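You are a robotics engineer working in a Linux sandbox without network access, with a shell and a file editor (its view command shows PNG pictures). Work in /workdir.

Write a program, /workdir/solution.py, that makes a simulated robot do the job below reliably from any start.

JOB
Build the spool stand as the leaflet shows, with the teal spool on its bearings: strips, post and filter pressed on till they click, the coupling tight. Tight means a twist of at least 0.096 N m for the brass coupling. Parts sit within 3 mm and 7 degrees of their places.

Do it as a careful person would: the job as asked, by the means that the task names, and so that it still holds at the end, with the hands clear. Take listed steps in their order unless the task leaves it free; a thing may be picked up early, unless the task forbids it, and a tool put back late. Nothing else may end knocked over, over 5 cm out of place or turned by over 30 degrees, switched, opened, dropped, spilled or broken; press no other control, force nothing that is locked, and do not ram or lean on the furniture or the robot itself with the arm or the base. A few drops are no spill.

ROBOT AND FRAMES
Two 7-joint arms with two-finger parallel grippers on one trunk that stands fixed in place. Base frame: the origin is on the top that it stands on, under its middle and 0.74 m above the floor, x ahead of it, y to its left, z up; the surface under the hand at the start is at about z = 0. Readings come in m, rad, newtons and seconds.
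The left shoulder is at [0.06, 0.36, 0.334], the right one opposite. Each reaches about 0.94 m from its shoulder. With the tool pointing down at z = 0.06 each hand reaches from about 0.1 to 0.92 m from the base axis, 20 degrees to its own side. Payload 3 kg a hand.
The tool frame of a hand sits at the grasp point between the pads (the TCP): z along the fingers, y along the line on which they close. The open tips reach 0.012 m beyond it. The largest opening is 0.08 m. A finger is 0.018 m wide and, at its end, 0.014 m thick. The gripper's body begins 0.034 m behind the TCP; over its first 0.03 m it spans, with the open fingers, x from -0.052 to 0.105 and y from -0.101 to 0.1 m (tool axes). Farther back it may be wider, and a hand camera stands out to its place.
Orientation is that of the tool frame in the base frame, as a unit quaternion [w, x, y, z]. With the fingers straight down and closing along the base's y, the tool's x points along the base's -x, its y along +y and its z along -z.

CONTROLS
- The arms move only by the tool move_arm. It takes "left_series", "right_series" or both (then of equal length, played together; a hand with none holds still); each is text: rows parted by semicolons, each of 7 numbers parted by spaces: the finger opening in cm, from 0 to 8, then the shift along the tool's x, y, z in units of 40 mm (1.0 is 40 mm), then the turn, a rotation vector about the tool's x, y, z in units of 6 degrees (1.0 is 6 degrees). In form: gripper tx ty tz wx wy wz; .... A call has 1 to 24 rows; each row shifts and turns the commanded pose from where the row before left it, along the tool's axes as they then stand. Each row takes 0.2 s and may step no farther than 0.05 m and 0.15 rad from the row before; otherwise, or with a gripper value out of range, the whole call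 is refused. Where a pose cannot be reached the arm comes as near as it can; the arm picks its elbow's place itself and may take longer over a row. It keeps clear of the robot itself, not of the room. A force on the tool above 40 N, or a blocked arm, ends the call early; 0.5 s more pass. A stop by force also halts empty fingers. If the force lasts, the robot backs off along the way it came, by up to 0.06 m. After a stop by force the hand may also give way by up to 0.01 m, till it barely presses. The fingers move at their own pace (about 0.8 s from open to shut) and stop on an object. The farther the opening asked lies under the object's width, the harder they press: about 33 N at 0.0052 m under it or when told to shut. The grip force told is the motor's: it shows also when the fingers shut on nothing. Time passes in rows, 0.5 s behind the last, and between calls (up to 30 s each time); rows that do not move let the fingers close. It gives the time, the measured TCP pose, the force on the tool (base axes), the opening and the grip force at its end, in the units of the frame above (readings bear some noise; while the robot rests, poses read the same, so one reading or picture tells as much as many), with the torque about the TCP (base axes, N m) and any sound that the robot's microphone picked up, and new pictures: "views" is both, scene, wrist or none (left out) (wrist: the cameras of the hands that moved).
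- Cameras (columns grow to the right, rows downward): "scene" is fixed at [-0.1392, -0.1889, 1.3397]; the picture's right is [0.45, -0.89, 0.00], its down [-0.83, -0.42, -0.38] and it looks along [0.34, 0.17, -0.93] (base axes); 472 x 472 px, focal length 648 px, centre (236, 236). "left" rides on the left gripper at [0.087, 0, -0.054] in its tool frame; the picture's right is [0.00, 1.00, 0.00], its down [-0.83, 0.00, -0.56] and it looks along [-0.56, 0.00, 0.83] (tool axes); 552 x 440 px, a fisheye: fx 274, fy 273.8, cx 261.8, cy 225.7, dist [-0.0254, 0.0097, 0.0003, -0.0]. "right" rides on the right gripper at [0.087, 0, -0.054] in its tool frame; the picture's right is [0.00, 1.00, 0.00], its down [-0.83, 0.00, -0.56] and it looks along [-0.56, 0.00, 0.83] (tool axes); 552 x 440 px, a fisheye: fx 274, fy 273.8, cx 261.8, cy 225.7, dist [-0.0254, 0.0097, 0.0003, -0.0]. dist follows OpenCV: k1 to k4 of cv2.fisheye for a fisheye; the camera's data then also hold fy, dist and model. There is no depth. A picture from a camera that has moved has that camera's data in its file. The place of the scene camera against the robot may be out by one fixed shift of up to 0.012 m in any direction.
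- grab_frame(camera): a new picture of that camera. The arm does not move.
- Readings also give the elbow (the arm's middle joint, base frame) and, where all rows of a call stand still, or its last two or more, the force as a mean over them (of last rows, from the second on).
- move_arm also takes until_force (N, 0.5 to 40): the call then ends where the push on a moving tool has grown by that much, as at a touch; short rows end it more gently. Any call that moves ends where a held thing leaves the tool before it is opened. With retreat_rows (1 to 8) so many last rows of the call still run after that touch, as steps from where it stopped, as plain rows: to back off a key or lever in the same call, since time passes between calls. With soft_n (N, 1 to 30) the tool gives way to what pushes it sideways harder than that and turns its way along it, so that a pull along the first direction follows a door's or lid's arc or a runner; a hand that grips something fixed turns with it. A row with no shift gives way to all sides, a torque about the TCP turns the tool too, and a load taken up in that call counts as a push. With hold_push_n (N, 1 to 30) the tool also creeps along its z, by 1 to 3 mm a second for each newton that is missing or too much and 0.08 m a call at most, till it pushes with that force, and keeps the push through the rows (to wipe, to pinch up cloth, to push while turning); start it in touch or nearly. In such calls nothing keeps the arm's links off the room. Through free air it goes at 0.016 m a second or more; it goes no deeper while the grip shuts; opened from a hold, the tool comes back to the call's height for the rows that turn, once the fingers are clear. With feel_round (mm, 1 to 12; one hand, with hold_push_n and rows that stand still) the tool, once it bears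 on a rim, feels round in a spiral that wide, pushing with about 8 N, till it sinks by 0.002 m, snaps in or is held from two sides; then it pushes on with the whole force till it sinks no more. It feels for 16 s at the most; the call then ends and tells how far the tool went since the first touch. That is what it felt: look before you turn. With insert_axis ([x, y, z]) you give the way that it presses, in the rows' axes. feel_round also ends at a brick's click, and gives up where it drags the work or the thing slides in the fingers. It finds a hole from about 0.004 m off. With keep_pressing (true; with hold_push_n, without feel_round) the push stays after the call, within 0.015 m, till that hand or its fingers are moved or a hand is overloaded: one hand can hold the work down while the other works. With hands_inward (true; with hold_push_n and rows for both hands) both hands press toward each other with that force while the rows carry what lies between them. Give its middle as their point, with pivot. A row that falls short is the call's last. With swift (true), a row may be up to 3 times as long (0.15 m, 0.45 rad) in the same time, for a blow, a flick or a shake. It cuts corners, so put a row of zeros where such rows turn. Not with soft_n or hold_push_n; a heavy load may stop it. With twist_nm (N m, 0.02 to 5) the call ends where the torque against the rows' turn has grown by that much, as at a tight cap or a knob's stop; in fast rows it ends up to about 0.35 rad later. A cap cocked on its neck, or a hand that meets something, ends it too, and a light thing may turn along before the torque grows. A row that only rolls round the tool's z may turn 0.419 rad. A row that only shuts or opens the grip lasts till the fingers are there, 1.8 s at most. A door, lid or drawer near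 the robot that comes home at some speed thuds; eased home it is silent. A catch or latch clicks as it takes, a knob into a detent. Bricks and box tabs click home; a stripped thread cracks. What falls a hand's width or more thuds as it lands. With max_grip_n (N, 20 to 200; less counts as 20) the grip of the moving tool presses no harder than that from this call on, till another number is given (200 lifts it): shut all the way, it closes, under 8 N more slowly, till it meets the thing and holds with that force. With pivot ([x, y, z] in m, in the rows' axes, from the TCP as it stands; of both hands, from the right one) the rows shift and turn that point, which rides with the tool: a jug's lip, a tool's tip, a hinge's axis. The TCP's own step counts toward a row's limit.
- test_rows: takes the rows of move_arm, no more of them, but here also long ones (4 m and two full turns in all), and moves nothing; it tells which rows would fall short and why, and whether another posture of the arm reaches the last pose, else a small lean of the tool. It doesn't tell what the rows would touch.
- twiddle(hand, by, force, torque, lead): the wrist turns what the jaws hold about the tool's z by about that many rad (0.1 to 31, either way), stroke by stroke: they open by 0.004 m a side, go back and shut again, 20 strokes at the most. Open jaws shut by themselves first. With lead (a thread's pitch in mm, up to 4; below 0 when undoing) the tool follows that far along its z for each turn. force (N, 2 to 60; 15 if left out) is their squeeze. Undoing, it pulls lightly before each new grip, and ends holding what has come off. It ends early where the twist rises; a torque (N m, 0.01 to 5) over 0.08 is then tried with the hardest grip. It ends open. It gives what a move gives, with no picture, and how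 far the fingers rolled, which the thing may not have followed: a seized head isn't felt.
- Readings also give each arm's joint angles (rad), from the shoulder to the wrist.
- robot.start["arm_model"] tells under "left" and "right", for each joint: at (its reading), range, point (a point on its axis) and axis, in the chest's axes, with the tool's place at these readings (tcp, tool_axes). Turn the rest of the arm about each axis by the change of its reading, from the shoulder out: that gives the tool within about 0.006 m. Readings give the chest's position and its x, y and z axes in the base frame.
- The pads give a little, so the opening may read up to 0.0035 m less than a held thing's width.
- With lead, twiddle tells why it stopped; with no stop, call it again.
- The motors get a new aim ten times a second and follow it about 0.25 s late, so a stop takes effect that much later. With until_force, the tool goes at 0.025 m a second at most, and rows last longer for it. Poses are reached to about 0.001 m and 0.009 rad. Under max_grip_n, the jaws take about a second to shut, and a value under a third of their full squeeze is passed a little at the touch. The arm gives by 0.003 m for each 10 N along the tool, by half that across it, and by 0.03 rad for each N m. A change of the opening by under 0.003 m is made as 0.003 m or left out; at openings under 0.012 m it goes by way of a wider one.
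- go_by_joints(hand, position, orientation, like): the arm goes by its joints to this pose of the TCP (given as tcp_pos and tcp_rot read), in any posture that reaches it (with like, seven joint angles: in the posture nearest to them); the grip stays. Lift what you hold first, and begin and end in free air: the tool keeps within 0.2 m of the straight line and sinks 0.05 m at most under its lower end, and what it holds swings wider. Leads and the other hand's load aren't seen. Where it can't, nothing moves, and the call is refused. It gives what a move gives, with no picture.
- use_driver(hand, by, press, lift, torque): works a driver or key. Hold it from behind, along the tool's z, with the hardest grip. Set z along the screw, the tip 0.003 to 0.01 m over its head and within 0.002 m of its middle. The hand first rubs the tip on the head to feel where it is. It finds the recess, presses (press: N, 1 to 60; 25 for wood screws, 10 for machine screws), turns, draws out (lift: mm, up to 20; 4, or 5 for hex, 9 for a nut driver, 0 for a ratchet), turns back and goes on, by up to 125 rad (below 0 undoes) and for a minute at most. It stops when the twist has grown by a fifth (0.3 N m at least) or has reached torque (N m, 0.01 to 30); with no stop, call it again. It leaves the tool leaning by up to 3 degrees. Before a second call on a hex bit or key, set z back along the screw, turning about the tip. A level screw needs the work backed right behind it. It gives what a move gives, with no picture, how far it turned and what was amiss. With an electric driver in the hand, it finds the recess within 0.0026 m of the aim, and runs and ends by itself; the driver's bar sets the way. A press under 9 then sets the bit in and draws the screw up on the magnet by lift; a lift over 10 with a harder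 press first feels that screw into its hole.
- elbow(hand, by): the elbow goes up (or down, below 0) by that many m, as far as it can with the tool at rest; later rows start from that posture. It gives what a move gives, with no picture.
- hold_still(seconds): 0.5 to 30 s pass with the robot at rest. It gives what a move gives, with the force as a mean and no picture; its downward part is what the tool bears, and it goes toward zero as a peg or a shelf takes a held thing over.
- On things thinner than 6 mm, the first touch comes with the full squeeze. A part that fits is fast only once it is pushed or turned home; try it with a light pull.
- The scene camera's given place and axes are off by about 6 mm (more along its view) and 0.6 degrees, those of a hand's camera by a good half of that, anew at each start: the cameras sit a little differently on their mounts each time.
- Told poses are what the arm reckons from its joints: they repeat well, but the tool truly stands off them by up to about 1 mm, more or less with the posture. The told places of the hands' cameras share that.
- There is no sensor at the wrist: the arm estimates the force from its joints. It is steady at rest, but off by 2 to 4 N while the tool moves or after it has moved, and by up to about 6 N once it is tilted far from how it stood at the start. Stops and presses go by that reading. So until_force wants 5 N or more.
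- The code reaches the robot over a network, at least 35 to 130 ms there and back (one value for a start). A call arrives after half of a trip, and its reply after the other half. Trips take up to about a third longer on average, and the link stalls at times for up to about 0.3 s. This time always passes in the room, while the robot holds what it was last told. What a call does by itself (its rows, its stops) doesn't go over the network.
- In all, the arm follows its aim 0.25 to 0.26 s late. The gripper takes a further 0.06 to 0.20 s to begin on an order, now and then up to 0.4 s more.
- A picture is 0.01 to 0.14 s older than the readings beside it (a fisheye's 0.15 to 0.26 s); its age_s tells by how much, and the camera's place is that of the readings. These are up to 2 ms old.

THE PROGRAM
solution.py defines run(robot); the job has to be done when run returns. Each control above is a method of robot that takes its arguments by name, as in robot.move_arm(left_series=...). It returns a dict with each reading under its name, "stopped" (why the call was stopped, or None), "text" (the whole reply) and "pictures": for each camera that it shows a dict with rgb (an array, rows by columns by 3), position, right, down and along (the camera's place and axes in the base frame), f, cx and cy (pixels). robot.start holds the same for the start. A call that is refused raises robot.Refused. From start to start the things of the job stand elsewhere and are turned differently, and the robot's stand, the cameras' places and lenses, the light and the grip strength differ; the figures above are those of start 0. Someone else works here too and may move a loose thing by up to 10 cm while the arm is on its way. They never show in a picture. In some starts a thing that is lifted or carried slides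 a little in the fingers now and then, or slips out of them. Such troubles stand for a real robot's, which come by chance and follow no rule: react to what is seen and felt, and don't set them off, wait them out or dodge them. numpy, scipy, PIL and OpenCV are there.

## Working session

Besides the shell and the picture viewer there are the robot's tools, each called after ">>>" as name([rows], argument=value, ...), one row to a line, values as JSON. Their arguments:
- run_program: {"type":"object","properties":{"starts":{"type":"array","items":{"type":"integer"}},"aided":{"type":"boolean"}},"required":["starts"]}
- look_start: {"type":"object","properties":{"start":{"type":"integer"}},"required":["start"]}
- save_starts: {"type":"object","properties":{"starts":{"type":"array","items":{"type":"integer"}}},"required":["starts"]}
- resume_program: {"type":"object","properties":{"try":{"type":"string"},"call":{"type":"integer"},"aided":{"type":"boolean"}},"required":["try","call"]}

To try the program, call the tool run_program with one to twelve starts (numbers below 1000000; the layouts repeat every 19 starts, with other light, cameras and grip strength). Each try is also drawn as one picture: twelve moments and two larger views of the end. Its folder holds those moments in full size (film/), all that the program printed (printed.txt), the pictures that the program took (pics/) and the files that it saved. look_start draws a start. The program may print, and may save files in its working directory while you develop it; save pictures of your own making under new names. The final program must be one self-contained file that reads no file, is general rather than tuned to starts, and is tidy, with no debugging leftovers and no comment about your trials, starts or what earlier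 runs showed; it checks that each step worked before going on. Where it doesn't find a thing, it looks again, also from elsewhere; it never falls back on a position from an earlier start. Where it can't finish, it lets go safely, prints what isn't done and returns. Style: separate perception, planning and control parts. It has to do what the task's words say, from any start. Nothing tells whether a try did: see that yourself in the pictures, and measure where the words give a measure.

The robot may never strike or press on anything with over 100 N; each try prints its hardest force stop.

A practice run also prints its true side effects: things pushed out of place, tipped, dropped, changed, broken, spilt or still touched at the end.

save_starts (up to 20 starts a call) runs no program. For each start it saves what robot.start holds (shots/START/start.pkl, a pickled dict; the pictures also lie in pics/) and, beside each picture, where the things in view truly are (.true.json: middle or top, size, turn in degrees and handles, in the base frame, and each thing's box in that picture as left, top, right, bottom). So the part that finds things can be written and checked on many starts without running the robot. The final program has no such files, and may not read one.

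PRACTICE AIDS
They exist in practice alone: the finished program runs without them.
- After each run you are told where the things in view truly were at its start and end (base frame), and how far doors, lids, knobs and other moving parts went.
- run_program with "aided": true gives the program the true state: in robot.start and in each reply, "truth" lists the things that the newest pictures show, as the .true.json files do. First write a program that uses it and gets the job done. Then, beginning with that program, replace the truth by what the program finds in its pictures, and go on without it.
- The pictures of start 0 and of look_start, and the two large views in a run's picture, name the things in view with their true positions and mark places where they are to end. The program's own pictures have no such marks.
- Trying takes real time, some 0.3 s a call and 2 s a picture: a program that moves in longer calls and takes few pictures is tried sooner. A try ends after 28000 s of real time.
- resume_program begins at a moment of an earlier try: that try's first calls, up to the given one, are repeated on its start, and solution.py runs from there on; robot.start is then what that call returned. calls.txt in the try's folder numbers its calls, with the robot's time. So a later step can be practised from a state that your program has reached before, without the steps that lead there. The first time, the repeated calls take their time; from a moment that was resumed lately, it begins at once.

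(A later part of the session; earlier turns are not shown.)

```bash
cd /workdir; cat dev/src/65_crew.py dev/src/68_survey.py dev/src/70_skills.py
```

```text
# ======================================================================================
# Control: both arms in the cell
# ======================================================================================

CRUISING = 0.19         # the height at which the hands cross the table

# Spreads of a part between the pads: just gripped, measured, and after it has slid.
GRIPPED = (2, 0.4, 2, 1.5, 4, 1.5)
HELD = (0.5, 0.2, 0.5, 1, 1.5, 1)
SLIPPED = (6, 0.4, 6, 2, 15, 2)


class Crew:
    """Both arms and their cameras, with what is known of the cell."""

    def __init__(self, robot):
        self.link = Link(robot)
        self.arms = {side: Arm(self.link, side) for side in SIDES}
        self.kinematics = {side: arm.kinematics for side, arm in self.arms.items()}
        self.homes = {side: arm.joints for side, arm in self.arms.items()}
        self.rng = np.random.default_rng(0)
        self.waiting_postures = {side: waiting_postures(self.kinematics[side], self.rng) for side in SIDES}
        self.troubles = 0       # how often the task at hand has failed
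        self.forget()

    def forget(self):
        self.lenses = {side: Guess(LENS, (5, 0.6)) for side in SIDES}
        self.cell = Cell({side: arm.pose for side, arm in self.arms.items()})

    def note_troubles(self, troubles):
        """The more often a task has failed, the more readily it is tried in other ways."""
        self.troubles = troubles
        for kinematics in self.kinematics.values():
            kinematics.whim, kinematics.taste = 0.7 * troubles, self.rng.normal(size=7)

    def tools(self, trusted=None):
        """Where the hands are told to be; a fit leaves the trusted one there and takes all else from it."""
        return {side: Guess(arm.pose, (0, 0) if side == trusted else (1.2, 0.15) if trusted else (0.4, 0.08))
                for side, arm in self.arms.items()}

    def look(self, *sides, trusted=None):
        """New views from these hands, taken once the arms have come to rest."""
        self.link.call("hold_still", seconds=0.5)
        tools, openings = self.tools(trusted), {side: arm.opening for side, arm in self.arms.items()}
        return [View(self.link.call("grab_frame", camera=side)["pictures"][side], side, self.lenses[side], tools, openings)
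                for side in sides]

    def clearance(self, side, opening=None):
        """The clearance of an arm as if the other were not there."""
        part = self.cell.held_by(side)
        load = part.shape.boxes.moved(part.place.pose) if part else Boxes()
        return Clearance(self.kinematics[side], opening or self.arms[side].opening, self.cell.obstacles(), load)

    def clearance_now(self, side, postures=None):
        """The clearance of an arm with the other where it stands, or else in these postures."""
        other = OTHER[side]
        return self.clearance(side).beside(self.clearance(other), self.arms[other].joints if postures is None else postures)

    def rise(self, side):
        """Lifts a hand that is low straight up, as far as that is free."""
        arm = self.arms[side]
        if arm.pose[2, 3] < CRUISING - 0.03:
            posture = plan_run(self.clearance_now(side), arm.joints, (0, 0, CRUISING - arm.pose[2, 3]))[-1]
            lift = arm.kinematics.tool(posture)[2, 3] - arm.pose[2, 3]
            if lift > 0.01:
                arm.line(shift(z=lift) @ arm.aim, step=0.035)

    def make_way(self, side, postures, wanted=0.05):
        """Takes this arm away from where the other one is going to be in these postures; tells whether it is away."""
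        arm = self.arms[side]
        later = self.clearance_now(side, postures)
        crossed = (arm.pose[1, 3] - self.kinematics[OTHER[side]].frames(postures)[:, 7, 1, 3]) * arm.kinematics.shoulder[1] < 0
        if later.from_other_arm(arm.joints)[0] > wanted and not crossed.any():
            return True
        return self.retire(side, lambda posture: later.from_other_arm(posture)[0] > wanted)

    def retire(self, side, suits):
        """Takes an arm to an easy waiting posture that suits; tells whether it got there."""
        arm = self.arms[side]
        self.rise(side)
        now, options = self.clearance_now(side), self.waiting_postures[side]
        options = options[np.argsort(arm.kinematics.strain(options) + np.linalg.norm(options - arm.joints, axis=1))]
        for posture in itertools.islice((option for option in options if suits(option) and now.of(option).min() > 0.03), 5):
            path = plan_path(now, arm.joints, posture, self.rng, 120)
            if path:
                arm.swing(path)
                return True
        return False

    def clear_the_way(self, side, goal, then):
        """Has the other arm make way for this one to go to the goal and on; if they hem each other in, this one gives way first."""
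        arm, other = self.arms[side], self.arms[OTHER[side]]
        for wanted in (0.05, 0.03, 0.012):
            path = plan_path(self.clearance(side), arm.joints, goal, self.rng)
            if not path:
                break
            if self.make_way(other.side, [*along([arm.joints, *path]), *then], wanted):
                return
            self.make_way(side, [other.joints], 0.065)
        raise NoWay(f"no way can be cleared for the {side} arm")

    def travel(self, side, posture, then=(), make_way=True, run_in=None):
        """Brings an arm to a posture, with room to go on through the postures that follow.

        The last stretch is straight: it comes from that shift away, or else from above.
        """
        arm = self.arms[side]
        goal = arm.kinematics.tool(posture)
        run_in = (0, 0, max(CRUISING - goal[2, 3], 0)) if run_in is None else run_in
        if np.linalg.norm((goal - arm.pose)[:2, 3]) > 0.13:
            self.rise(side)
        if make_way:
            self.clear_the_way(side, plan_run(self.clearance(side), posture, run_in)[-1], [posture, *then[::-2]])
        clearance = self.clearance_now(side)
        before = plan_run(clearance, posture, run_in)[-1]
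        path = plan_path(clearance, arm.joints, before, self.rng) or plan_path(clearance, arm.joints, before, self.rng, wanted=0.012)
        if not path or clearance.from_other_arm(posture)[0] < -8 * MM:
            raise NoWay(f"the {side} arm finds no free way")
        arm.swing(path)
        if apart(arm.aim, goal)[0] > 1 * MM:
            arm.reach(goal, step=0.03)

    def gather(self, *goals):
        """Brings the arms to postures near each other; a goal is (side, posture, run_in). The one nearer the trunk goes first."""
        inner, outer = sorted(goals, key=lambda goal: self.kinematics[goal[0]].frames(goal[1])[0, 5:, 0, 3].mean())
        for first, second in ((inner, outer), (outer, inner)):
            with contextlib.suppress(NoWay):
                self.travel(first[0], first[1], run_in=first[2])
                return self.travel(second[0], second[1], make_way=False, run_in=second[2])
        raise NoWay("the arms find no free ways to each other")

    def go_and_look(self, side, target, distances, slants, penalty):
        """Takes a camera to where it has the target in sight; tells whether there is such a place."""
        postures = plan_looks(self.clearance(side), viewpoints(target, distances, slants), penalty, self.arms[side].joints)
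        for posture in itertools.islice(postures, 0, 15, 3):
            with contextlib.suppress(NoWay):
                self.travel(side, posture)
                return True
        return False

    def sight(self, sides, parts, trusted):
        """Takes pictures and corrects the places of the parts by them; those that lie or are held have to be there."""
        views = self.look(*sides, trusted=trusted)
        loose = {part: SLIPPED if part.carrier else NUDGED for part in parts if not isinstance(part.carrier, Part)}
        edges = track(views, parts, self.cell.parts, loose)
        for part in loose:
            part.doubt(*HELD if part.carrier else LYING)
            if agreement(edges, part) < (0.3 * in_sight(edges, part) if part.carrier else 0.4):
                raise Trouble(f"the {part.name} is not where it should be")
        return views


# ======================================================================================
# Control: looking round
# ======================================================================================

def survey(crew):
    """Pictures of the whole table from above, two with each hand; after a trouble, from other places."""
    def overhead(side, y):
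        x, z, tilt = (0.4, 0.32, 30 * DEG) + crew.rng.uniform(-1, 1, 3) * (0.04, 0.025, 6 * DEG) * min(crew.troubles, 1)
        crew.arms[side].reach(shift(x, y, z) @ DOWN @ turn(y=tilt), step=0.04)
        return crew.look(side)[0]

    left, right = max(0.33, crew.arms["left"].pose[1, 3]), crew.arms["right"].pose[1, 3]
    views = [overhead("right", right - 0.03), overhead("left", max(left - 0.22, right + 0.27)), overhead("left", left)]
    return views + [overhead("right", min(right + 0.18, left - 0.3))]


def look_from_round(crew, side, target, distances, rounds):
    """Views of the target by one hand, one for each round's slants, from directions that differ."""
    views = []
    for slants in rounds:
        def penalty(tool):
            return 8 * tool[2, 3] + sum(3 * max(0, 1.6 - apart(tool, view.tools[side].pose)[1]) for view in views)

        if crew.go_and_look(side, target, distances, slants, penalty):
            views += crew.look(side)
    return views


def calibrate(crew, views):
    """Finds how each camera sits on its hand, by looking at the base from several sides; gives all views."""
    cell = crew.cell
    for side in SIDES:
        views = views + look_from_round(crew, side, cell.base.middle(), (0.15, 0.2, 0.27), ((5, 20), (35, 45), (25, 40)))
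    fit(views, [cell.base], cell.parts, (20, 14, 8, 4))
    if agreement(fit(views, cell.lying("base", "frame", "strip"), cell.parts), cell.base) < 0.7:
        raise Trouble("the pictures of the base do not agree")
    for lens in crew.lenses.values():
        lens.prior, lens.spread = lens.pose, lens.spread * 1e-4
    return views


def take_stock(crew):
    """Finds the room's walls and the parts of the kit."""
    first = crew.look(*SIDES)
    views = survey(crew)
    furnish(crew.cell, views, first)
    for name in ("frame", "strip"):
        find_loose(crew.cell, KINDS[name], views)
    views = calibrate(crew, views)
    for name in ("post", "bearing", "filter", "coupling"):
        find_loose(crew.cell, KINDS[name], views)
    if crew.cell.missing():
        review(crew)


def start_over(crew):
    for side in SIDES:
        crew.travel(side, crew.homes[side])
    crew.forget()


def look_at(crew, target):
    """Two views of a place on the table, a hand's width apart, by an empty hand if one gets there."""
    for side in sorted(SIDES, key=lambda side: (bool(crew.cell.held_by(side)), -target[1] * crew.kinematics[side].shoulder[1])):
        if crew.go_and_look(side, target, (0.22, 0.27, 0.33), (5, 20, 35), lambda tool: 4 * tool[2, 3]):
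            arm, views = crew.arms[side], crew.look(side)
            runs = [plan_run(crew.clearance_now(side), arm.joints, apply(spin, (0.07, 0, 0.02)))[-1] for spin in spins(6)]
            arm.line(max(map(arm.kinematics.tool, runs), key=lambda tool: round(apart(tool, arm.aim)[0], 2) - apart(tool, shift(*target))[0] / 9))
            return views + crew.look(side)
    return []


def review(crew):
    """Looks again at the base and wherever something went amiss, and goes on over the table while a part is missing."""
    cell = crew.cell
    grid = [np.array([x, y, 0]) for x in (0.4, 0.17, 0.62) for y in np.arange(cell.left_edge - 0.14, -0.5, -0.22)]
    places, seen = [cell.base.middle()] + cell.hints, []
    last_hint = places[-1]
    while places or grid and cell.missing():
        place = places.pop() if places else grid.pop(np.argmin([np.linalg.norm(spot - last_hint) for spot in grid]))
        if all(np.linalg.norm((place - other)[:2]) > 0.07 for other in seen):
            seen.append(place)
            revise(cell, look_at(crew, place))
    cell.hints = []


# ======================================================================================
# Control: picking up, handing over and moving things on the table
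# ======================================================================================

def grip(arm, part, grasp):
    """Shuts the fingers on the part and checks its width."""
    arm.set_grip(0)
    if not grasp.width - 5 * MM < arm.opening < max(grasp.width + 2 * MM, grasp.opening - 6 * MM):
        raise Trouble(f"the {arm.side} hand shut to {arm.opening / MM:.1f} mm on the {part.name}")


def come_down(crew, part, pick):
    """Brings the open fingers round the part, led by the hand's camera; gives the arm."""
    arm, grasp = crew.arms[pick.side], pick.grasp
    part.hand_to(None, part.pose() @ pick.symmetry, *LYING)
    crew.cell.hints = [part.middle()]
    arm.set_grip(grasp.opening)
    crew.travel(pick.side, pick.line.first, pick.line.postures)
    for height in (PICK_HEIGHT, 0.025):
        arm.way_out = [shift(z=PICK_HEIGHT) @ part.pose() @ grasp.pose]
        arm.reach(shift(z=height) @ part.pose() @ grasp.pose)
        views = crew.sight([pick.side], [part], pick.side)
        if part.name in ("post", "coupling", "filter") and height == PICK_HEIGHT and turn_round(views, part, crew.cell.parts):
            raise Trouble(f"the {part.name} lies the other way round")
        goal = part.pose() @ grasp.pose
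        if pick.line.clearance.of_hand(np.array([shift(z=0.025) @ goal, goal])).min() < -2.5 * MM:
            raise Trouble(f"the {part.name} has come too near to something else")
    arm.reach(shift(z=0.025) @ goal, goal, step=0.005, until_force=10)
    return arm


def pick_up(crew, part, pick):
    arm = come_down(crew, part, pick)
    grip(arm, part, pick.grasp)
    part.grasp, part.origin = pick.grasp, (pick, part.pose())
    part.hand_to(pick.side, inverse(pick.grasp.pose), *GRIPPED)
    arm.leave()
    crew.sight([pick.side], [part], pick.side)


def lay(crew, part, poses):
    """Lays a part that is held as it was picked up on the table, at the first of the poses that the hand gets to."""
    arm = crew.arms[part.carrier]
    for pose in poses:
        line = plan_put_down(crew.cell, crew.kinematics, arm.side, part, part.grasp, pose)
        if line:
            break
    else:
        raise Trouble(f"there is no room to put the {part.name} down")
    goal = pose @ part.grasp.pose
    crew.travel(arm.side, line.first, line.postures)
    arm.way_out = [shift(z=PICK_HEIGHT) @ goal]
    arm.reach(shift(z=0.02) @ goal)
    arm.line(goal, step=0.004, until_force=6)
    arm.set_grip(part.grasp.opening)
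    part.hand_to(None, pose, *LYING)
    crew.cell.hints = [part.middle()]
    arm.leave()
    crew.sight([arm.side], [part], arm.side)


def slide(crew, part, pick, goal):
    """Moves a part over the table: gripped, or else under the pressure of the finger tips."""
    arm, grasp = come_down(crew, part, pick), pick.grasp
    if grasp.width:
        grip(arm, part, grasp)
    pressure = shift(z=0 if grasp.width else -2.5 * MM)
    goal = shift(z=part.pose()[2, 3] - goal[2, 3]) @ goal @ pick.symmetry
    arm.line(pressure @ arm.aim, pressure @ goal @ grasp.pose, step=0.006)
    part.hand_to(None, inverse(pressure) @ arm.aim @ inverse(grasp.pose), *LYING)
    arm.set_grip(grasp.opening)
    arm.way_out = [shift(z=PICK_HEIGHT) @ arm.aim]
    arm.leave()
    crew.sight([pick.side], [part], pick.side)


def move_aside(crew, part, pick, pose):
    if pick.grasp in HANDLING[part.name].slides:
        slide(crew, part, pick, pose)
    else:
        pick_up(crew, part, pick)
        lay(crew, part, [pose @ pick.symmetry])


def hand_over(crew, part, grasp):
    """Passes a part to the other hand, which takes it with that grasp."""
    giver, taker = crew.arms[part.carrier], crew.arms[OTHER[part.carrier]]
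    clearances = {giver.side: crew.clearance(giver.side), taker.side: crew.clearance(taker.side, grasp.opening)}
    plan = plan_handover(clearances, giver.side, inverse(part.place.pose), grasp, crew.rng)
    if not plan:
        raise Trouble("there is no room for a hand-over")
    pose, giving, taking = plan
    taker.set_grip(grasp.opening)
    crew.gather((giver.side, giving, (0, 0, 0)), (taker.side, taking, -0.08 * (pose @ grasp.pose)[:3, 2]))
    taker.way_out = [taker.aim]
    for distance in (HANDOVER_RUN, 0.028):
        taker.reach(part.pose(crew.tools()) @ grasp.pose @ shift(z=-distance))
        views = crew.sight(SIDES, [part.doubt(*GRIPPED)], taker.side)
        if not room_between(part.grasp, grasp, inverse(part.place.pose), slack=1.5 * MM):
            raise Trouble(f"the {part.name} has slid too far for the other hand")
    goal = part.pose(views[0].tools) @ grasp.pose
    taker.reach(goal @ shift(z=-0.028), goal, step=0.005, until_force=10)
    grip(taker, part, grasp)
    opening, part.grasp = part.grasp.opening + 4 * MM, grasp
    part.hand_to(taker.side, inverse(grasp.pose), *GRIPPED)
    giver.way_out, taker.way_out = [giver.aim @ shift(z=-HANDOVER_RUN)], []
    giver.set_grip(opening)
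    giver.leave()
    crew.sight(SIDES, [part], taker.side)


def put_back(crew, part):
    """Lays a part where it was taken from, or else on a free place near by."""
    cell, (pick, origin) = crew.cell, part.origin
    if part.carrier != pick.side:
        hand_over(crew, part, pick.grasp)
    vacant = all(part.shape.boxes.moved(origin).gaps(other.boxes()).min() > 2 * MM for other in cell.standing())
    elsewhere = free_places(cell, part, pose_of(origin[:3, :3]), middle=origin[:2, 3])
    lay(crew, part, itertools.chain([origin] * vacant, itertools.islice(elsewhere, 200)))


def place_base(crew):
    """If both arms cannot work well at the base where it lies, slides it to where they can."""
    cell = crew.cell
    plan = plan_drag(cell, crew.kinematics)
    if plan and cell.carried():
        put_back(crew, cell.carried())
        plan = plan_drag(cell, crew.kinematics)
    if plan:
        pick, goal, in_the_way = plan
        for part in in_the_way:
            shifting = plan_shifting(cell, crew.kinematics, part, lambda pose: 0, swept(BASE, cell.base.pose(), goal))
            if not shifting:
                raise Trouble(f"the {part.name} is in the base's way")
            move_aside(crew, part, *shifting[1:])
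        slide(crew, cell.base, pick, goal)
        if apart(cell.base.pose(), goal)[0] > 12 * MM:
            raise Trouble("the base has not come to its place")
    cell.workplace = cell.base.pose()


def make_room(crew, seat):
    """No hand gets to the seat: moves aside what lies in the way, or else has the base placed anew."""
    clearing = plan_clearing(crew.cell, crew.kinematics, seat)
    if not clearing:
        crew.cell.workplace = None
        raise Trouble(f"there is no way to the {seat.name}'s place")
    move_aside(crew, *clearing)


def take(crew, seat):
    """Picks up a part for the seat; if none lies well for that, brings one to a better place."""
    cell, kinematics, parts = crew.cell, crew.kinematics, crew.cell.lying(seat.name)
    if not parts:
        raise Trouble(f"no {seat.name} is to be found")
    fittings = all_fittings(cell, kinematics, seat)
    if not fittings:
        return make_room(crew, seat)
    plans = [(cost, pick, part) for part in parts for cost, pick, _ in plan_transfers(cell, kinematics, part, fittings)]
    cost, pick, part = min(plans, key=lambda plan: plan[0], default=(np.inf, None, None))
    for other in parts if cost > AWKWARD else ():
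        def cost_at(pose):
            return min([plan[0] for plan in plan_transfers(cell, kinematics, other, fittings, pose)], default=np.inf)

        shifting = plan_shifting(cell, kinematics, other, cost_at)
        if shifting and shifting[0] + 1 < cost:
            return move_aside(crew, other, *shifting[1:])
    if not pick:
        raise Trouble(f"no hand can get at the {seat.name}")
    pick_up(crew, part, pick)


def fetch(crew, seat):
    """Gets a part for the seat into a hand that can fit it; gives the part and the fitting."""
    cell, handling = crew.cell, HANDLING[seat.name]
    for _ in range(10):
        part = cell.carried()
        if not part:
            take(crew, seat)
            continue
        tool = inverse(part.place.pose)
        if part.grasp in handling.holds and np.all(np.less(apart(tool, part.grasp.pose), (5 * MM, 15 * DEG))):
            for fitting in plan_fittings(cell, crew.kinematics, seat, part.carrier, [part.grasp], part):
                return part, fitting
        rooms = {hold: room_between(part.grasp, hold, tool) for hold in handling.holds if part.grasp in handling.picks}
        fittings = plan_fittings(cell, crew.kinematics, seat, OTHER[part.carrier], [hold for hold in rooms if rooms[hold]])
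        if fittings:
            hand_over(crew, part, min(fittings, key=lambda way: way.cost + tightness(rooms[way.hold])).hold)
        else:
            put_back(crew, part)
    raise Trouble(f"no hand gets a good hold on the {seat.name}")
```

```bash
cd /workdir; cat dev/src/75_fitting.py dev/src/80_task.py
```

```text
# ======================================================================================
# Control: fitting the parts
# ======================================================================================

THREAD_PITCH = 1.25 * MM
THREAD_LENGTH = 4.6 * MM        # how far above its seat the coupling rests before it is turned
SEATING_TORQUE, TIGHTENING_TORQUE = 0.12, 0.16      # N m; the job asks for 0.096 at least
PIN_AIMS = [(0, 0.2), (0, 0.8), (0.7, 0.3), (-0.7, 0.3), (0, -0.5), (0, 0.2)]       # where a bearing is tried, off its pin's axis
PRESSED_WIDTH = 27.8 * MM       # a frame with its strip pressed home is thinner than this


class Job:
    """The fitting of one part by one hand, with the other watching or helping. Offsets from the seat are in mm."""

    def __init__(self, crew, part, seat, fitting):
        self.crew, self.cell, self.part, self.seat, self.fitting = crew, crew.cell, part, seat, fitting
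        self.arm, self.helper = crew.arms[fitting.side], crew.arms[OTHER[fitting.side]]
        self.cameras, self.grasp = [fitting.side], fitting.hold.pose
        self.clicks, self.first_try = crew.link.clicks, self.holds_part

    @property
    def holds_part(self):
        return self.part.carrier in SIDES

    @property
    def clicked(self):
        return self.crew.link.clicks > self.clicks

    def tool(self, x=0.0, y=0.0, z=0.0):
        """The tool's pose with the part at that offset."""
        return self.seat.at(np.array([x, y, z]) * MM) @ self.fitting.spin @ self.grasp

    def left_to_go(self):
        """How far the part still is from its seat, along the way in, in mm."""
        return (self.arm.pose - self.tool())[:3, 3] @ self.seat.carrier.pose()[:3, 2] / MM

    def bring(self):
        """Takes the hand to the start of its way to the seat, and the other hand to where it is to help or to watch."""
        line, helping, planned = self.fitting.line, self.fitting.helping, self.seat.at()
        own = (self.arm.side, line.first, None)
        if helping:
            self.helper.set_grip(self.fitting.pinch[1].opening)
        for posture in self.standby_postures() if helping else itertools.islice(self.watching_postures(), 0, 6, 3):
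            with contextlib.suppress(NoWay):
                self.crew.gather(own, (self.helper.side, posture, (0, 0, 0) if helping else None))
                self.cameras = SIDES
                break
        if self.cameras != SIDES:
            self.crew.travel(self.arm.side, line.first, line.postures)
        self.sight(touched=True)
        if apart(planned, self.seat.at())[0] > 12 * MM:
            raise Trouble("the base has been moved")

    def sight(self, touched=False, carried=True):
        """Corrects the places of the base, of what is fast on it and, if it has been carried, of the held part; gives the views."""
        base = self.cell.base.doubt(*LYING if touched else RESTING)
        held = [self.part] * (self.holds_part and carried)
        views = self.crew.sight(self.cameras, [base, *self.cell.landmarks(), *held], self.arm.side)
        self.grasp = inverse(self.part.place.pose) if held else self.grasp
        return views

    def standby_postures(self):
        """If there is one, a posture near the start of the helping hand's way that leaves room for the part to come down."""
        crew, line, helping = self.crew, self.fitting.line, self.fitting.helping
        descent = plan_run(crew.clearance(self.arm.side), line.first, (0, 0, 0.06))[::-1] + list(line.postures[::3])
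        back = -self.helper.kinematics.tool(helping.first)[:3, 2]
        ways = [unit(back * (1, 1, rise) + apply(spin, (0.5, 0, 0))) * 0.11 for rise in (0.3, 1) for spin in spins(5)]
        options = [plan_run(crew.clearance(self.helper.side), helping.first, way)[-1] for way in ways]
        rooms = crew.clearance_now(self.helper.side, descent).from_other_arm(np.array(options))
        return [options[np.argmax(rooms)]] if rooms.max() > 0 else []

    def bring_helper(self):
        """Takes the other hand on to the start of its way to the frame that it is to pinch."""
        first = self.fitting.helping.first
        start = self.helper.kinematics.tool(first)
        self.crew.travel(self.helper.side, first, make_way=False, run_in=-0.04 * start[:3, 2])
        self.helper.way_out, self.cameras = [start], SIDES

    def watching_postures(self):
        """Postures in which the other hand sees the seat from another side, the best first."""
        target, tool = apply(self.seat.at(), self.part.shape.middle), self.tool()
        own = unit((tool @ LENS)[:3, 3] - target)
        blinds = sum((part.boxes() for part in self.cell.standing()), (PALM + WRIST).moved(tool))
        corners = apply(self.seat.at(), self.part.shape.points[::max(1, len(self.part.shape.points) // 12)])

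        def penalty(view):
            eye = (view @ LENS)[:3, 3]
            return 3 * abs(unit(eye - target) @ own) + 12 * np.linalg.norm(eye - target) + 5 * blinds.hide(eye, corners).mean()

        clearance = self.crew.clearance_now(self.helper.side, [self.fitting.line.first, *self.fitting.line.postures[::-3]])
        return plan_looks(clearance, viewpoints(target, (0.15, 0.19, 0.23, 0.28), (45, 55, 65)), penalty, self.helper.joints)

    def pinch(self, frame_pose, views):
        """The other hand takes the frame at that pose gently; the views tell how the hands stand to each other."""
        _, pinch = self.fitting.pinch
        goal = self.helper.pose @ inverse(views[0].tools[self.helper.side].pose) @ frame_pose @ pinch.pose
        self.helper.way_out = [goal @ shift(z=-PINCH_RUN)]
        self.helper.reach(goal @ shift(z=-0.03))
        self.helper.reach(goal, step=0.004, until_force=8)
        self.helper.set_grip(0, 20)

    def set_on(self, clear, short):
        """Lowers the part from a height at which it is clear; it has to come that near to its seat before it meets anything."""
        if not self.holds_part:
            self.grip_again()
        for attempt in itertools.takewhile(lambda _: self.left_to_go() > short, itertools.count()):
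            if attempt == 4:
                raise Trouble(f"the {self.part.name} does not go into its place")
            self.arm.way_out = [self.tool(*self.seat.way[0] / MM)]
            self.arm.reach(self.tool(z=clear + 10), step=0.012)
            self.sight(touched=attempt > 0)
            self.arm.creep(self.tool(z=clear), (0, 0, -0.008))
            self.arm.line(self.tool(z=-4), step=0.002, until_force=6)
        self.settle()

    def settle(self):
        """From now on the part counts as sitting on its seat, and the hand leaves it upwards."""
        self.cell.seat(self.part, self.seat, UPRIGHT if self.part.name == "strip" else self.fitting.spin)
        self.arm.way_out = [shift(z=0.055) @ self.arm.aim]

    def seek(self, part):
        """Looks how a part sits; gives the agreement (None if it is hidden) and its offset from its seat."""
        return seek_on_seat(self.cell, [view.steadied() for view in self.sight(touched=True)], part)

    def grip_again(self):
        """Takes hold of a part that is on its seat already, or part of the way there."""
        goal = self.tool(z=max(self.seek(self.part)[1][2] / MM, 0))
        self.arm.way_out = [shift(z=0.05) @ goal]
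        self.arm.reach(shift(z=0.03) @ goal)
        self.arm.reach(goal, step=0.004, until_force=8)
        grip(self.arm, self.part, self.fitting.hold)
        del self.cell.fitted[self.seat.step]
        self.part.grasp = self.fitting.hold
        self.part.hand_to(self.arm.side, inverse(self.grasp), *GRIPPED)

    def check_click(self):
        """On a second try, the part may have clicked home in the first."""
        if self.first_try and not self.clicked:
            raise Trouble(f"the {self.part.name} has not clicked")

    def release(self):
        self.arm.set_grip(self.fitting.hold.opening)
        self.arm.leave()

    def verify(self, distance=2.5, angle=5):
        """Looks whether the part sits within so many mm and degrees of its seat. On a second try, it has been felt there."""
        score, off = self.seek(self.part)
        if score is not None and score < 0.3 and self.first_try:
            raise Trouble(f"the {self.part.name} is not to be seen on its seat")
        if score is not None and score > 0.4 and (np.linalg.norm(off[:3]) > distance * MM or np.linalg.norm(off[3:5]) > angle * DEG):
            raise Trouble(f"the {self.part.name} does not sit right")


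def fit_loosely(job):
    """A frame goes into its slot, and the spool onto its bearings, by its own weight."""
    job.set_on(15, 3)
    job.release()
    job.verify()


def fit_bearing(job):
    """Slides a bearing along its pin. If it is too low, it jams and pushes the base along; a frame gives way upwards."""
    if job.holds_part:
        find_pin(job)
    else:
        job.grip_again()
    for lift in (0.6, 1.0, 0.3, 1.4):
        job.arm.line(job.tool(0, lift, -1), step=0.002)
        job.sight(touched=True, carried=False)
        if job.left_to_go() < 1.8:
            break
    job.settle()
    job.release()
    job.verify()


def find_pin(job):
    """Brings a bearing onto the end of its pin. Had it missed, it would have pushed the base along."""
    arm = job.arm
    arm.reach(job.tool(0, 30, 19), step=0.012)
    job.sight()
    for x, y in PIN_AIMS:
        arm.way_out = [job.tool(0, 0, 22), job.tool(0, 50, 22)]
        arm.reach(job.tool(z=21), step=0.008)
        job.sight(touched=(x, y) != PIN_AIMS[0])
        outward, pin = job.seat.carrier.pose()[:3, 2], job.seat.at()[:3, 3]
        arm.creep(job.tool(x, y, 15.8), -0.005 * outward)
        arm.line(job.tool(x, y, 9), step=0.001)
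        job.sight(touched=True, carried=False)
        if (pin - job.seat.at()[:3, 3]) @ outward < 2.7 * MM:
            return
    arm.way_out = [job.tool(0, 0, 22), job.tool(0, 50, 22)]
    raise Trouble("the bearing does not go onto its pin")


def fit_strip(job):
    """One hand holds the strip slanted before the pins, the other presses its far end on; then the first presses its own."""
    upright = seat_of(job.cell, ("frame", job.seat.step[1]))
    if job.holds_part:
        press_far_end(job, upright)
    else:
        job.bring_helper()
        job.pinch(upright.at() @ shift(z=0.001), job.sight(touched=True))
    press_near_end(job, upright)


def press_far_end(job, upright):
    """Holds a strip before the pins while the other hand pinches its far end onto the frame, and lets go of it."""
    arm, helper, frame = job.arm, job.helper, job.seat.carrier
    arm.reach(job.tool(0, 20, 14), step=0.012)
    job.sight()
    arm.way_out = [job.tool(0, 0, 14), job.tool(0, 55, 14)]
    arm.reach(job.tool(z=12), step=0.012)
    job.bring_helper()
    for _ in range(3):
        views = job.sight(touched=True)
        pressed = upright.at() @ righted(inverse(upright.pose) @ frame.place.pose)
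        held = pressed @ shift(z=(RIB_TOP + 6.5) * MM) @ job.fitting.spin @ job.grasp
        arm.creep(held, -0.004 * pressed[:3, 2])
        job.pinch(pressed @ shift(z=0.004), views)
        job.cell.base.place.pose = swung(upright, strip_end(job.fitting.hold)) @ job.cell.base.pose()
        if helper.opening < PRESSED_WIDTH + 1 * MM:
            break
        helper.set_grip(PINCH_OPENING)
        arm.advance(0.008 * pressed[:3, 2])
        helper.reach(*helper.way_out)
    else:
        raise Trouble("the strip does not go onto its pin")
    job.settle()
    arm.set_grip(0.013)
    arm.reach(shift(z=0.012) @ arm.aim, step=0.004)


def righted(leaning):
    """Where a frame that leans so against its seat will be once it is pressed upright."""
    tip = apply(leaning, (0, 0, PIN_TOP * MM))
    return shift(tip[0], tip[1] + 0.016 * (rotvec(leaning)[0] - 0.3 * DEG))


def swung(upright, end):
    """How the stand turns about the pin at this end of a frame while the other pin is drawn into the strip."""
    pin = apply(upright.at(), (end * PIN_X * MM, 0, PIN_TOP * MM))
    return shift(*pin) @ turn(z=end * 3.5 * DEG) @ shift(*-pin)


def press_near_end(job, upright):
    """While the other hand pinches one end of a strip, levels its other end with the frame and presses that on."""
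    arm, helper = job.arm, job.helper

    def over(height, out):
        return upright.at() @ over_strip(job.fitting.hold, height, out)

    for _ in range(3):
        job.sight()
        arm.reach(over(27, 15))
        arm.line(over(12, 15), step=0.002, until_force=6)
        arm.reach(over(22, 15), step=0.005)
        arm.set_grip(PINCH_OPENING)
        arm.reach(over(22, 17))
        arm.reach(over(-3, 17), step=0.004, until_force=8)
        arm.set_grip(0)
        if arm.opening < PRESSED_WIDTH:
            break
        arm.set_grip(PINCH_OPENING)
        arm.reach(over(27, 17), step=0.005)
        arm.set_grip(0.013)
    else:
        raise Trouble("the strip does not go onto its second pin")
    helper.set_grip(0)
    if helper.opening > PRESSED_WIDTH:
        raise Trouble("the strip is off its first pin")
    job.check_click()
    for hand in (helper, arm):
        hand.set_grip(0.036)
    arm.way_out = [over(45, 17)]
    for hand in (helper, arm):
        hand.leave()


def fit_by_pressing(job):
    """The post goes into its socket, and the filter onto the coupling, with a click."""
    job.set_on(12, 4.5)
    for force in (30, 38):
        if not job.clicked:
            job.arm.line(job.tool(z=-14), step=0.002, until_force=force)
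    job.check_click()
    job.release()
    job.verify(2.5 if job.clicked else 1.2)


def fit_coupling(job):
    """Screws the coupling onto the post's stud, flat by flat, while the other hand keeps the stand from turning."""
    arm, helper, (frame, _) = job.arm, job.helper, job.fitting.pinch
    job.bring_helper()
    job.pinch(frame.pose() @ shift(z=-1.5 * MM), job.sight())
    job.set_on(11, 6.5)
    arm.set_grip(job.fitting.hold.opening)
    job.grasp = job.fitting.hold.pose
    for stroke in range(36):
        arm.reach(job.tool(z=max(THREAD_LENGTH - stroke * STROKE / (2 * np.pi) * THREAD_PITCH, 0) / MM))
        if arm.twiddle(STROKE, SEATING_TORQUE, THREAD_PITCH):
            break
    else:
        raise Trouble("the coupling does not come tight")
    arm.twiddle(0.3, TIGHTENING_TORQUE, THREAD_PITCH)
    arm.way_out = [shift(z=0.045) @ arm.aim]
    arm.leave()
    helper.set_grip(0.036)
    helper.leave()
    job.verify(1.8)


FITTERS = {"frame": fit_loosely, "bearing": fit_bearing, "strip": fit_strip, "post": fit_by_pressing,
           "coupling": fit_coupling, "filter": fit_by_pressing, "spool": fit_loosely}


# ======================================================================================
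# Control: the job as a whole
# ======================================================================================

PATIENCE = 8            # how many troubles one step may have


def do_step(crew, step):
    cell = crew.cell
    seat = seat_of(cell, step)
    if cell.carried() and (cell.carried().name != seat.name or step in cell.fitted):
        put_back(crew, cell.carried())
    if step in cell.fitted:
        part = cell.fitted[step]
        fitting = min(all_fittings(cell, crew.kinematics, seat), key=lambda way: way.cost - 5 * (way.hold is part.grasp), default=None)
        if not fitting:
            raise Trouble(f"there is no way to the {seat.name}")
        crew.arms[fitting.side].set_grip(fitting.hold.opening)
    else:
        part, fitting = fetch(crew, seat)
    job = Job(crew, part, seat, fitting)
    job.bring()
    FITTERS[seat.name](job)
    cell.done.add(step)


def back_off(crew):
    """Forgets what has slipped out of a hand, opens the hands that carry nothing, and gets both out of close quarters."""
    for arm in crew.arms.values():
        part = crew.cell.held_by(arm.side)
        if part and arm.opening < part.grasp.width / 2:
            crew.cell.lose(part, arm.pose[:3, 3])
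        if arm.grip == 0 and not crew.cell.held_by(arm.side):
            arm.set_grip(arm.opening + 8 * MM)
    for arm in crew.arms.values():
        arm.leave()


def recover(crew):
    """Gets clear and looks how things stand. A part with which a step keeps failing is put back, to be taken afresh."""
    back_off(crew)
    review(crew)
    if crew.troubles % 3 == 0:
        empty_hands(crew)


def empty_hands(crew):
    if crew.cell.carried():
        put_back(crew, crew.cell.carried())


def withdraw(crew):
    """Takes both hands well up and away from the work."""
    for side in sorted(SIDES, key=lambda side: -crew.arms[side].pose[2, 3]):
        crew.retire(side, lambda posture: crew.kinematics[side].tool(posture)[2, 3] > 0.35)


def persist(crew, task, recovery=recover):
    """Does a task; after a trouble, recovers and starts it anew."""
    for troubles in range(PATIENCE):
        crew.note_troubles(troubles)
        try:
            if troubles:
                recovery(crew)
            return task(crew)
        except Trouble as trouble:
            print(f"Trouble: {trouble}.")
    raise Trouble("there have been too many troubles")


def do_next_step(crew):
    cell = crew.cell
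    if cell.workplace is None or np.dot(apart(cell.workplace, cell.base.pose()), (1, 0.1)) > 0.025:
        place_base(crew)
    do_step(crew, next(step for step in STEPS if step not in cell.done))


def run(robot):
    crew = Crew(robot)
    try:
        persist(crew, take_stock, start_over)
        while len(crew.cell.done) < len(STEPS):
            persist(crew, do_next_step)
    except Trouble as trouble:
        print(f"Giving up: {trouble}. Not done:", ", ".join(step[0] for step in STEPS if step not in crew.cell.done))
    for task in (back_off, empty_hands, withdraw):
        with contextlib.suppress(Trouble):
            persist(crew, task, back_off)
```

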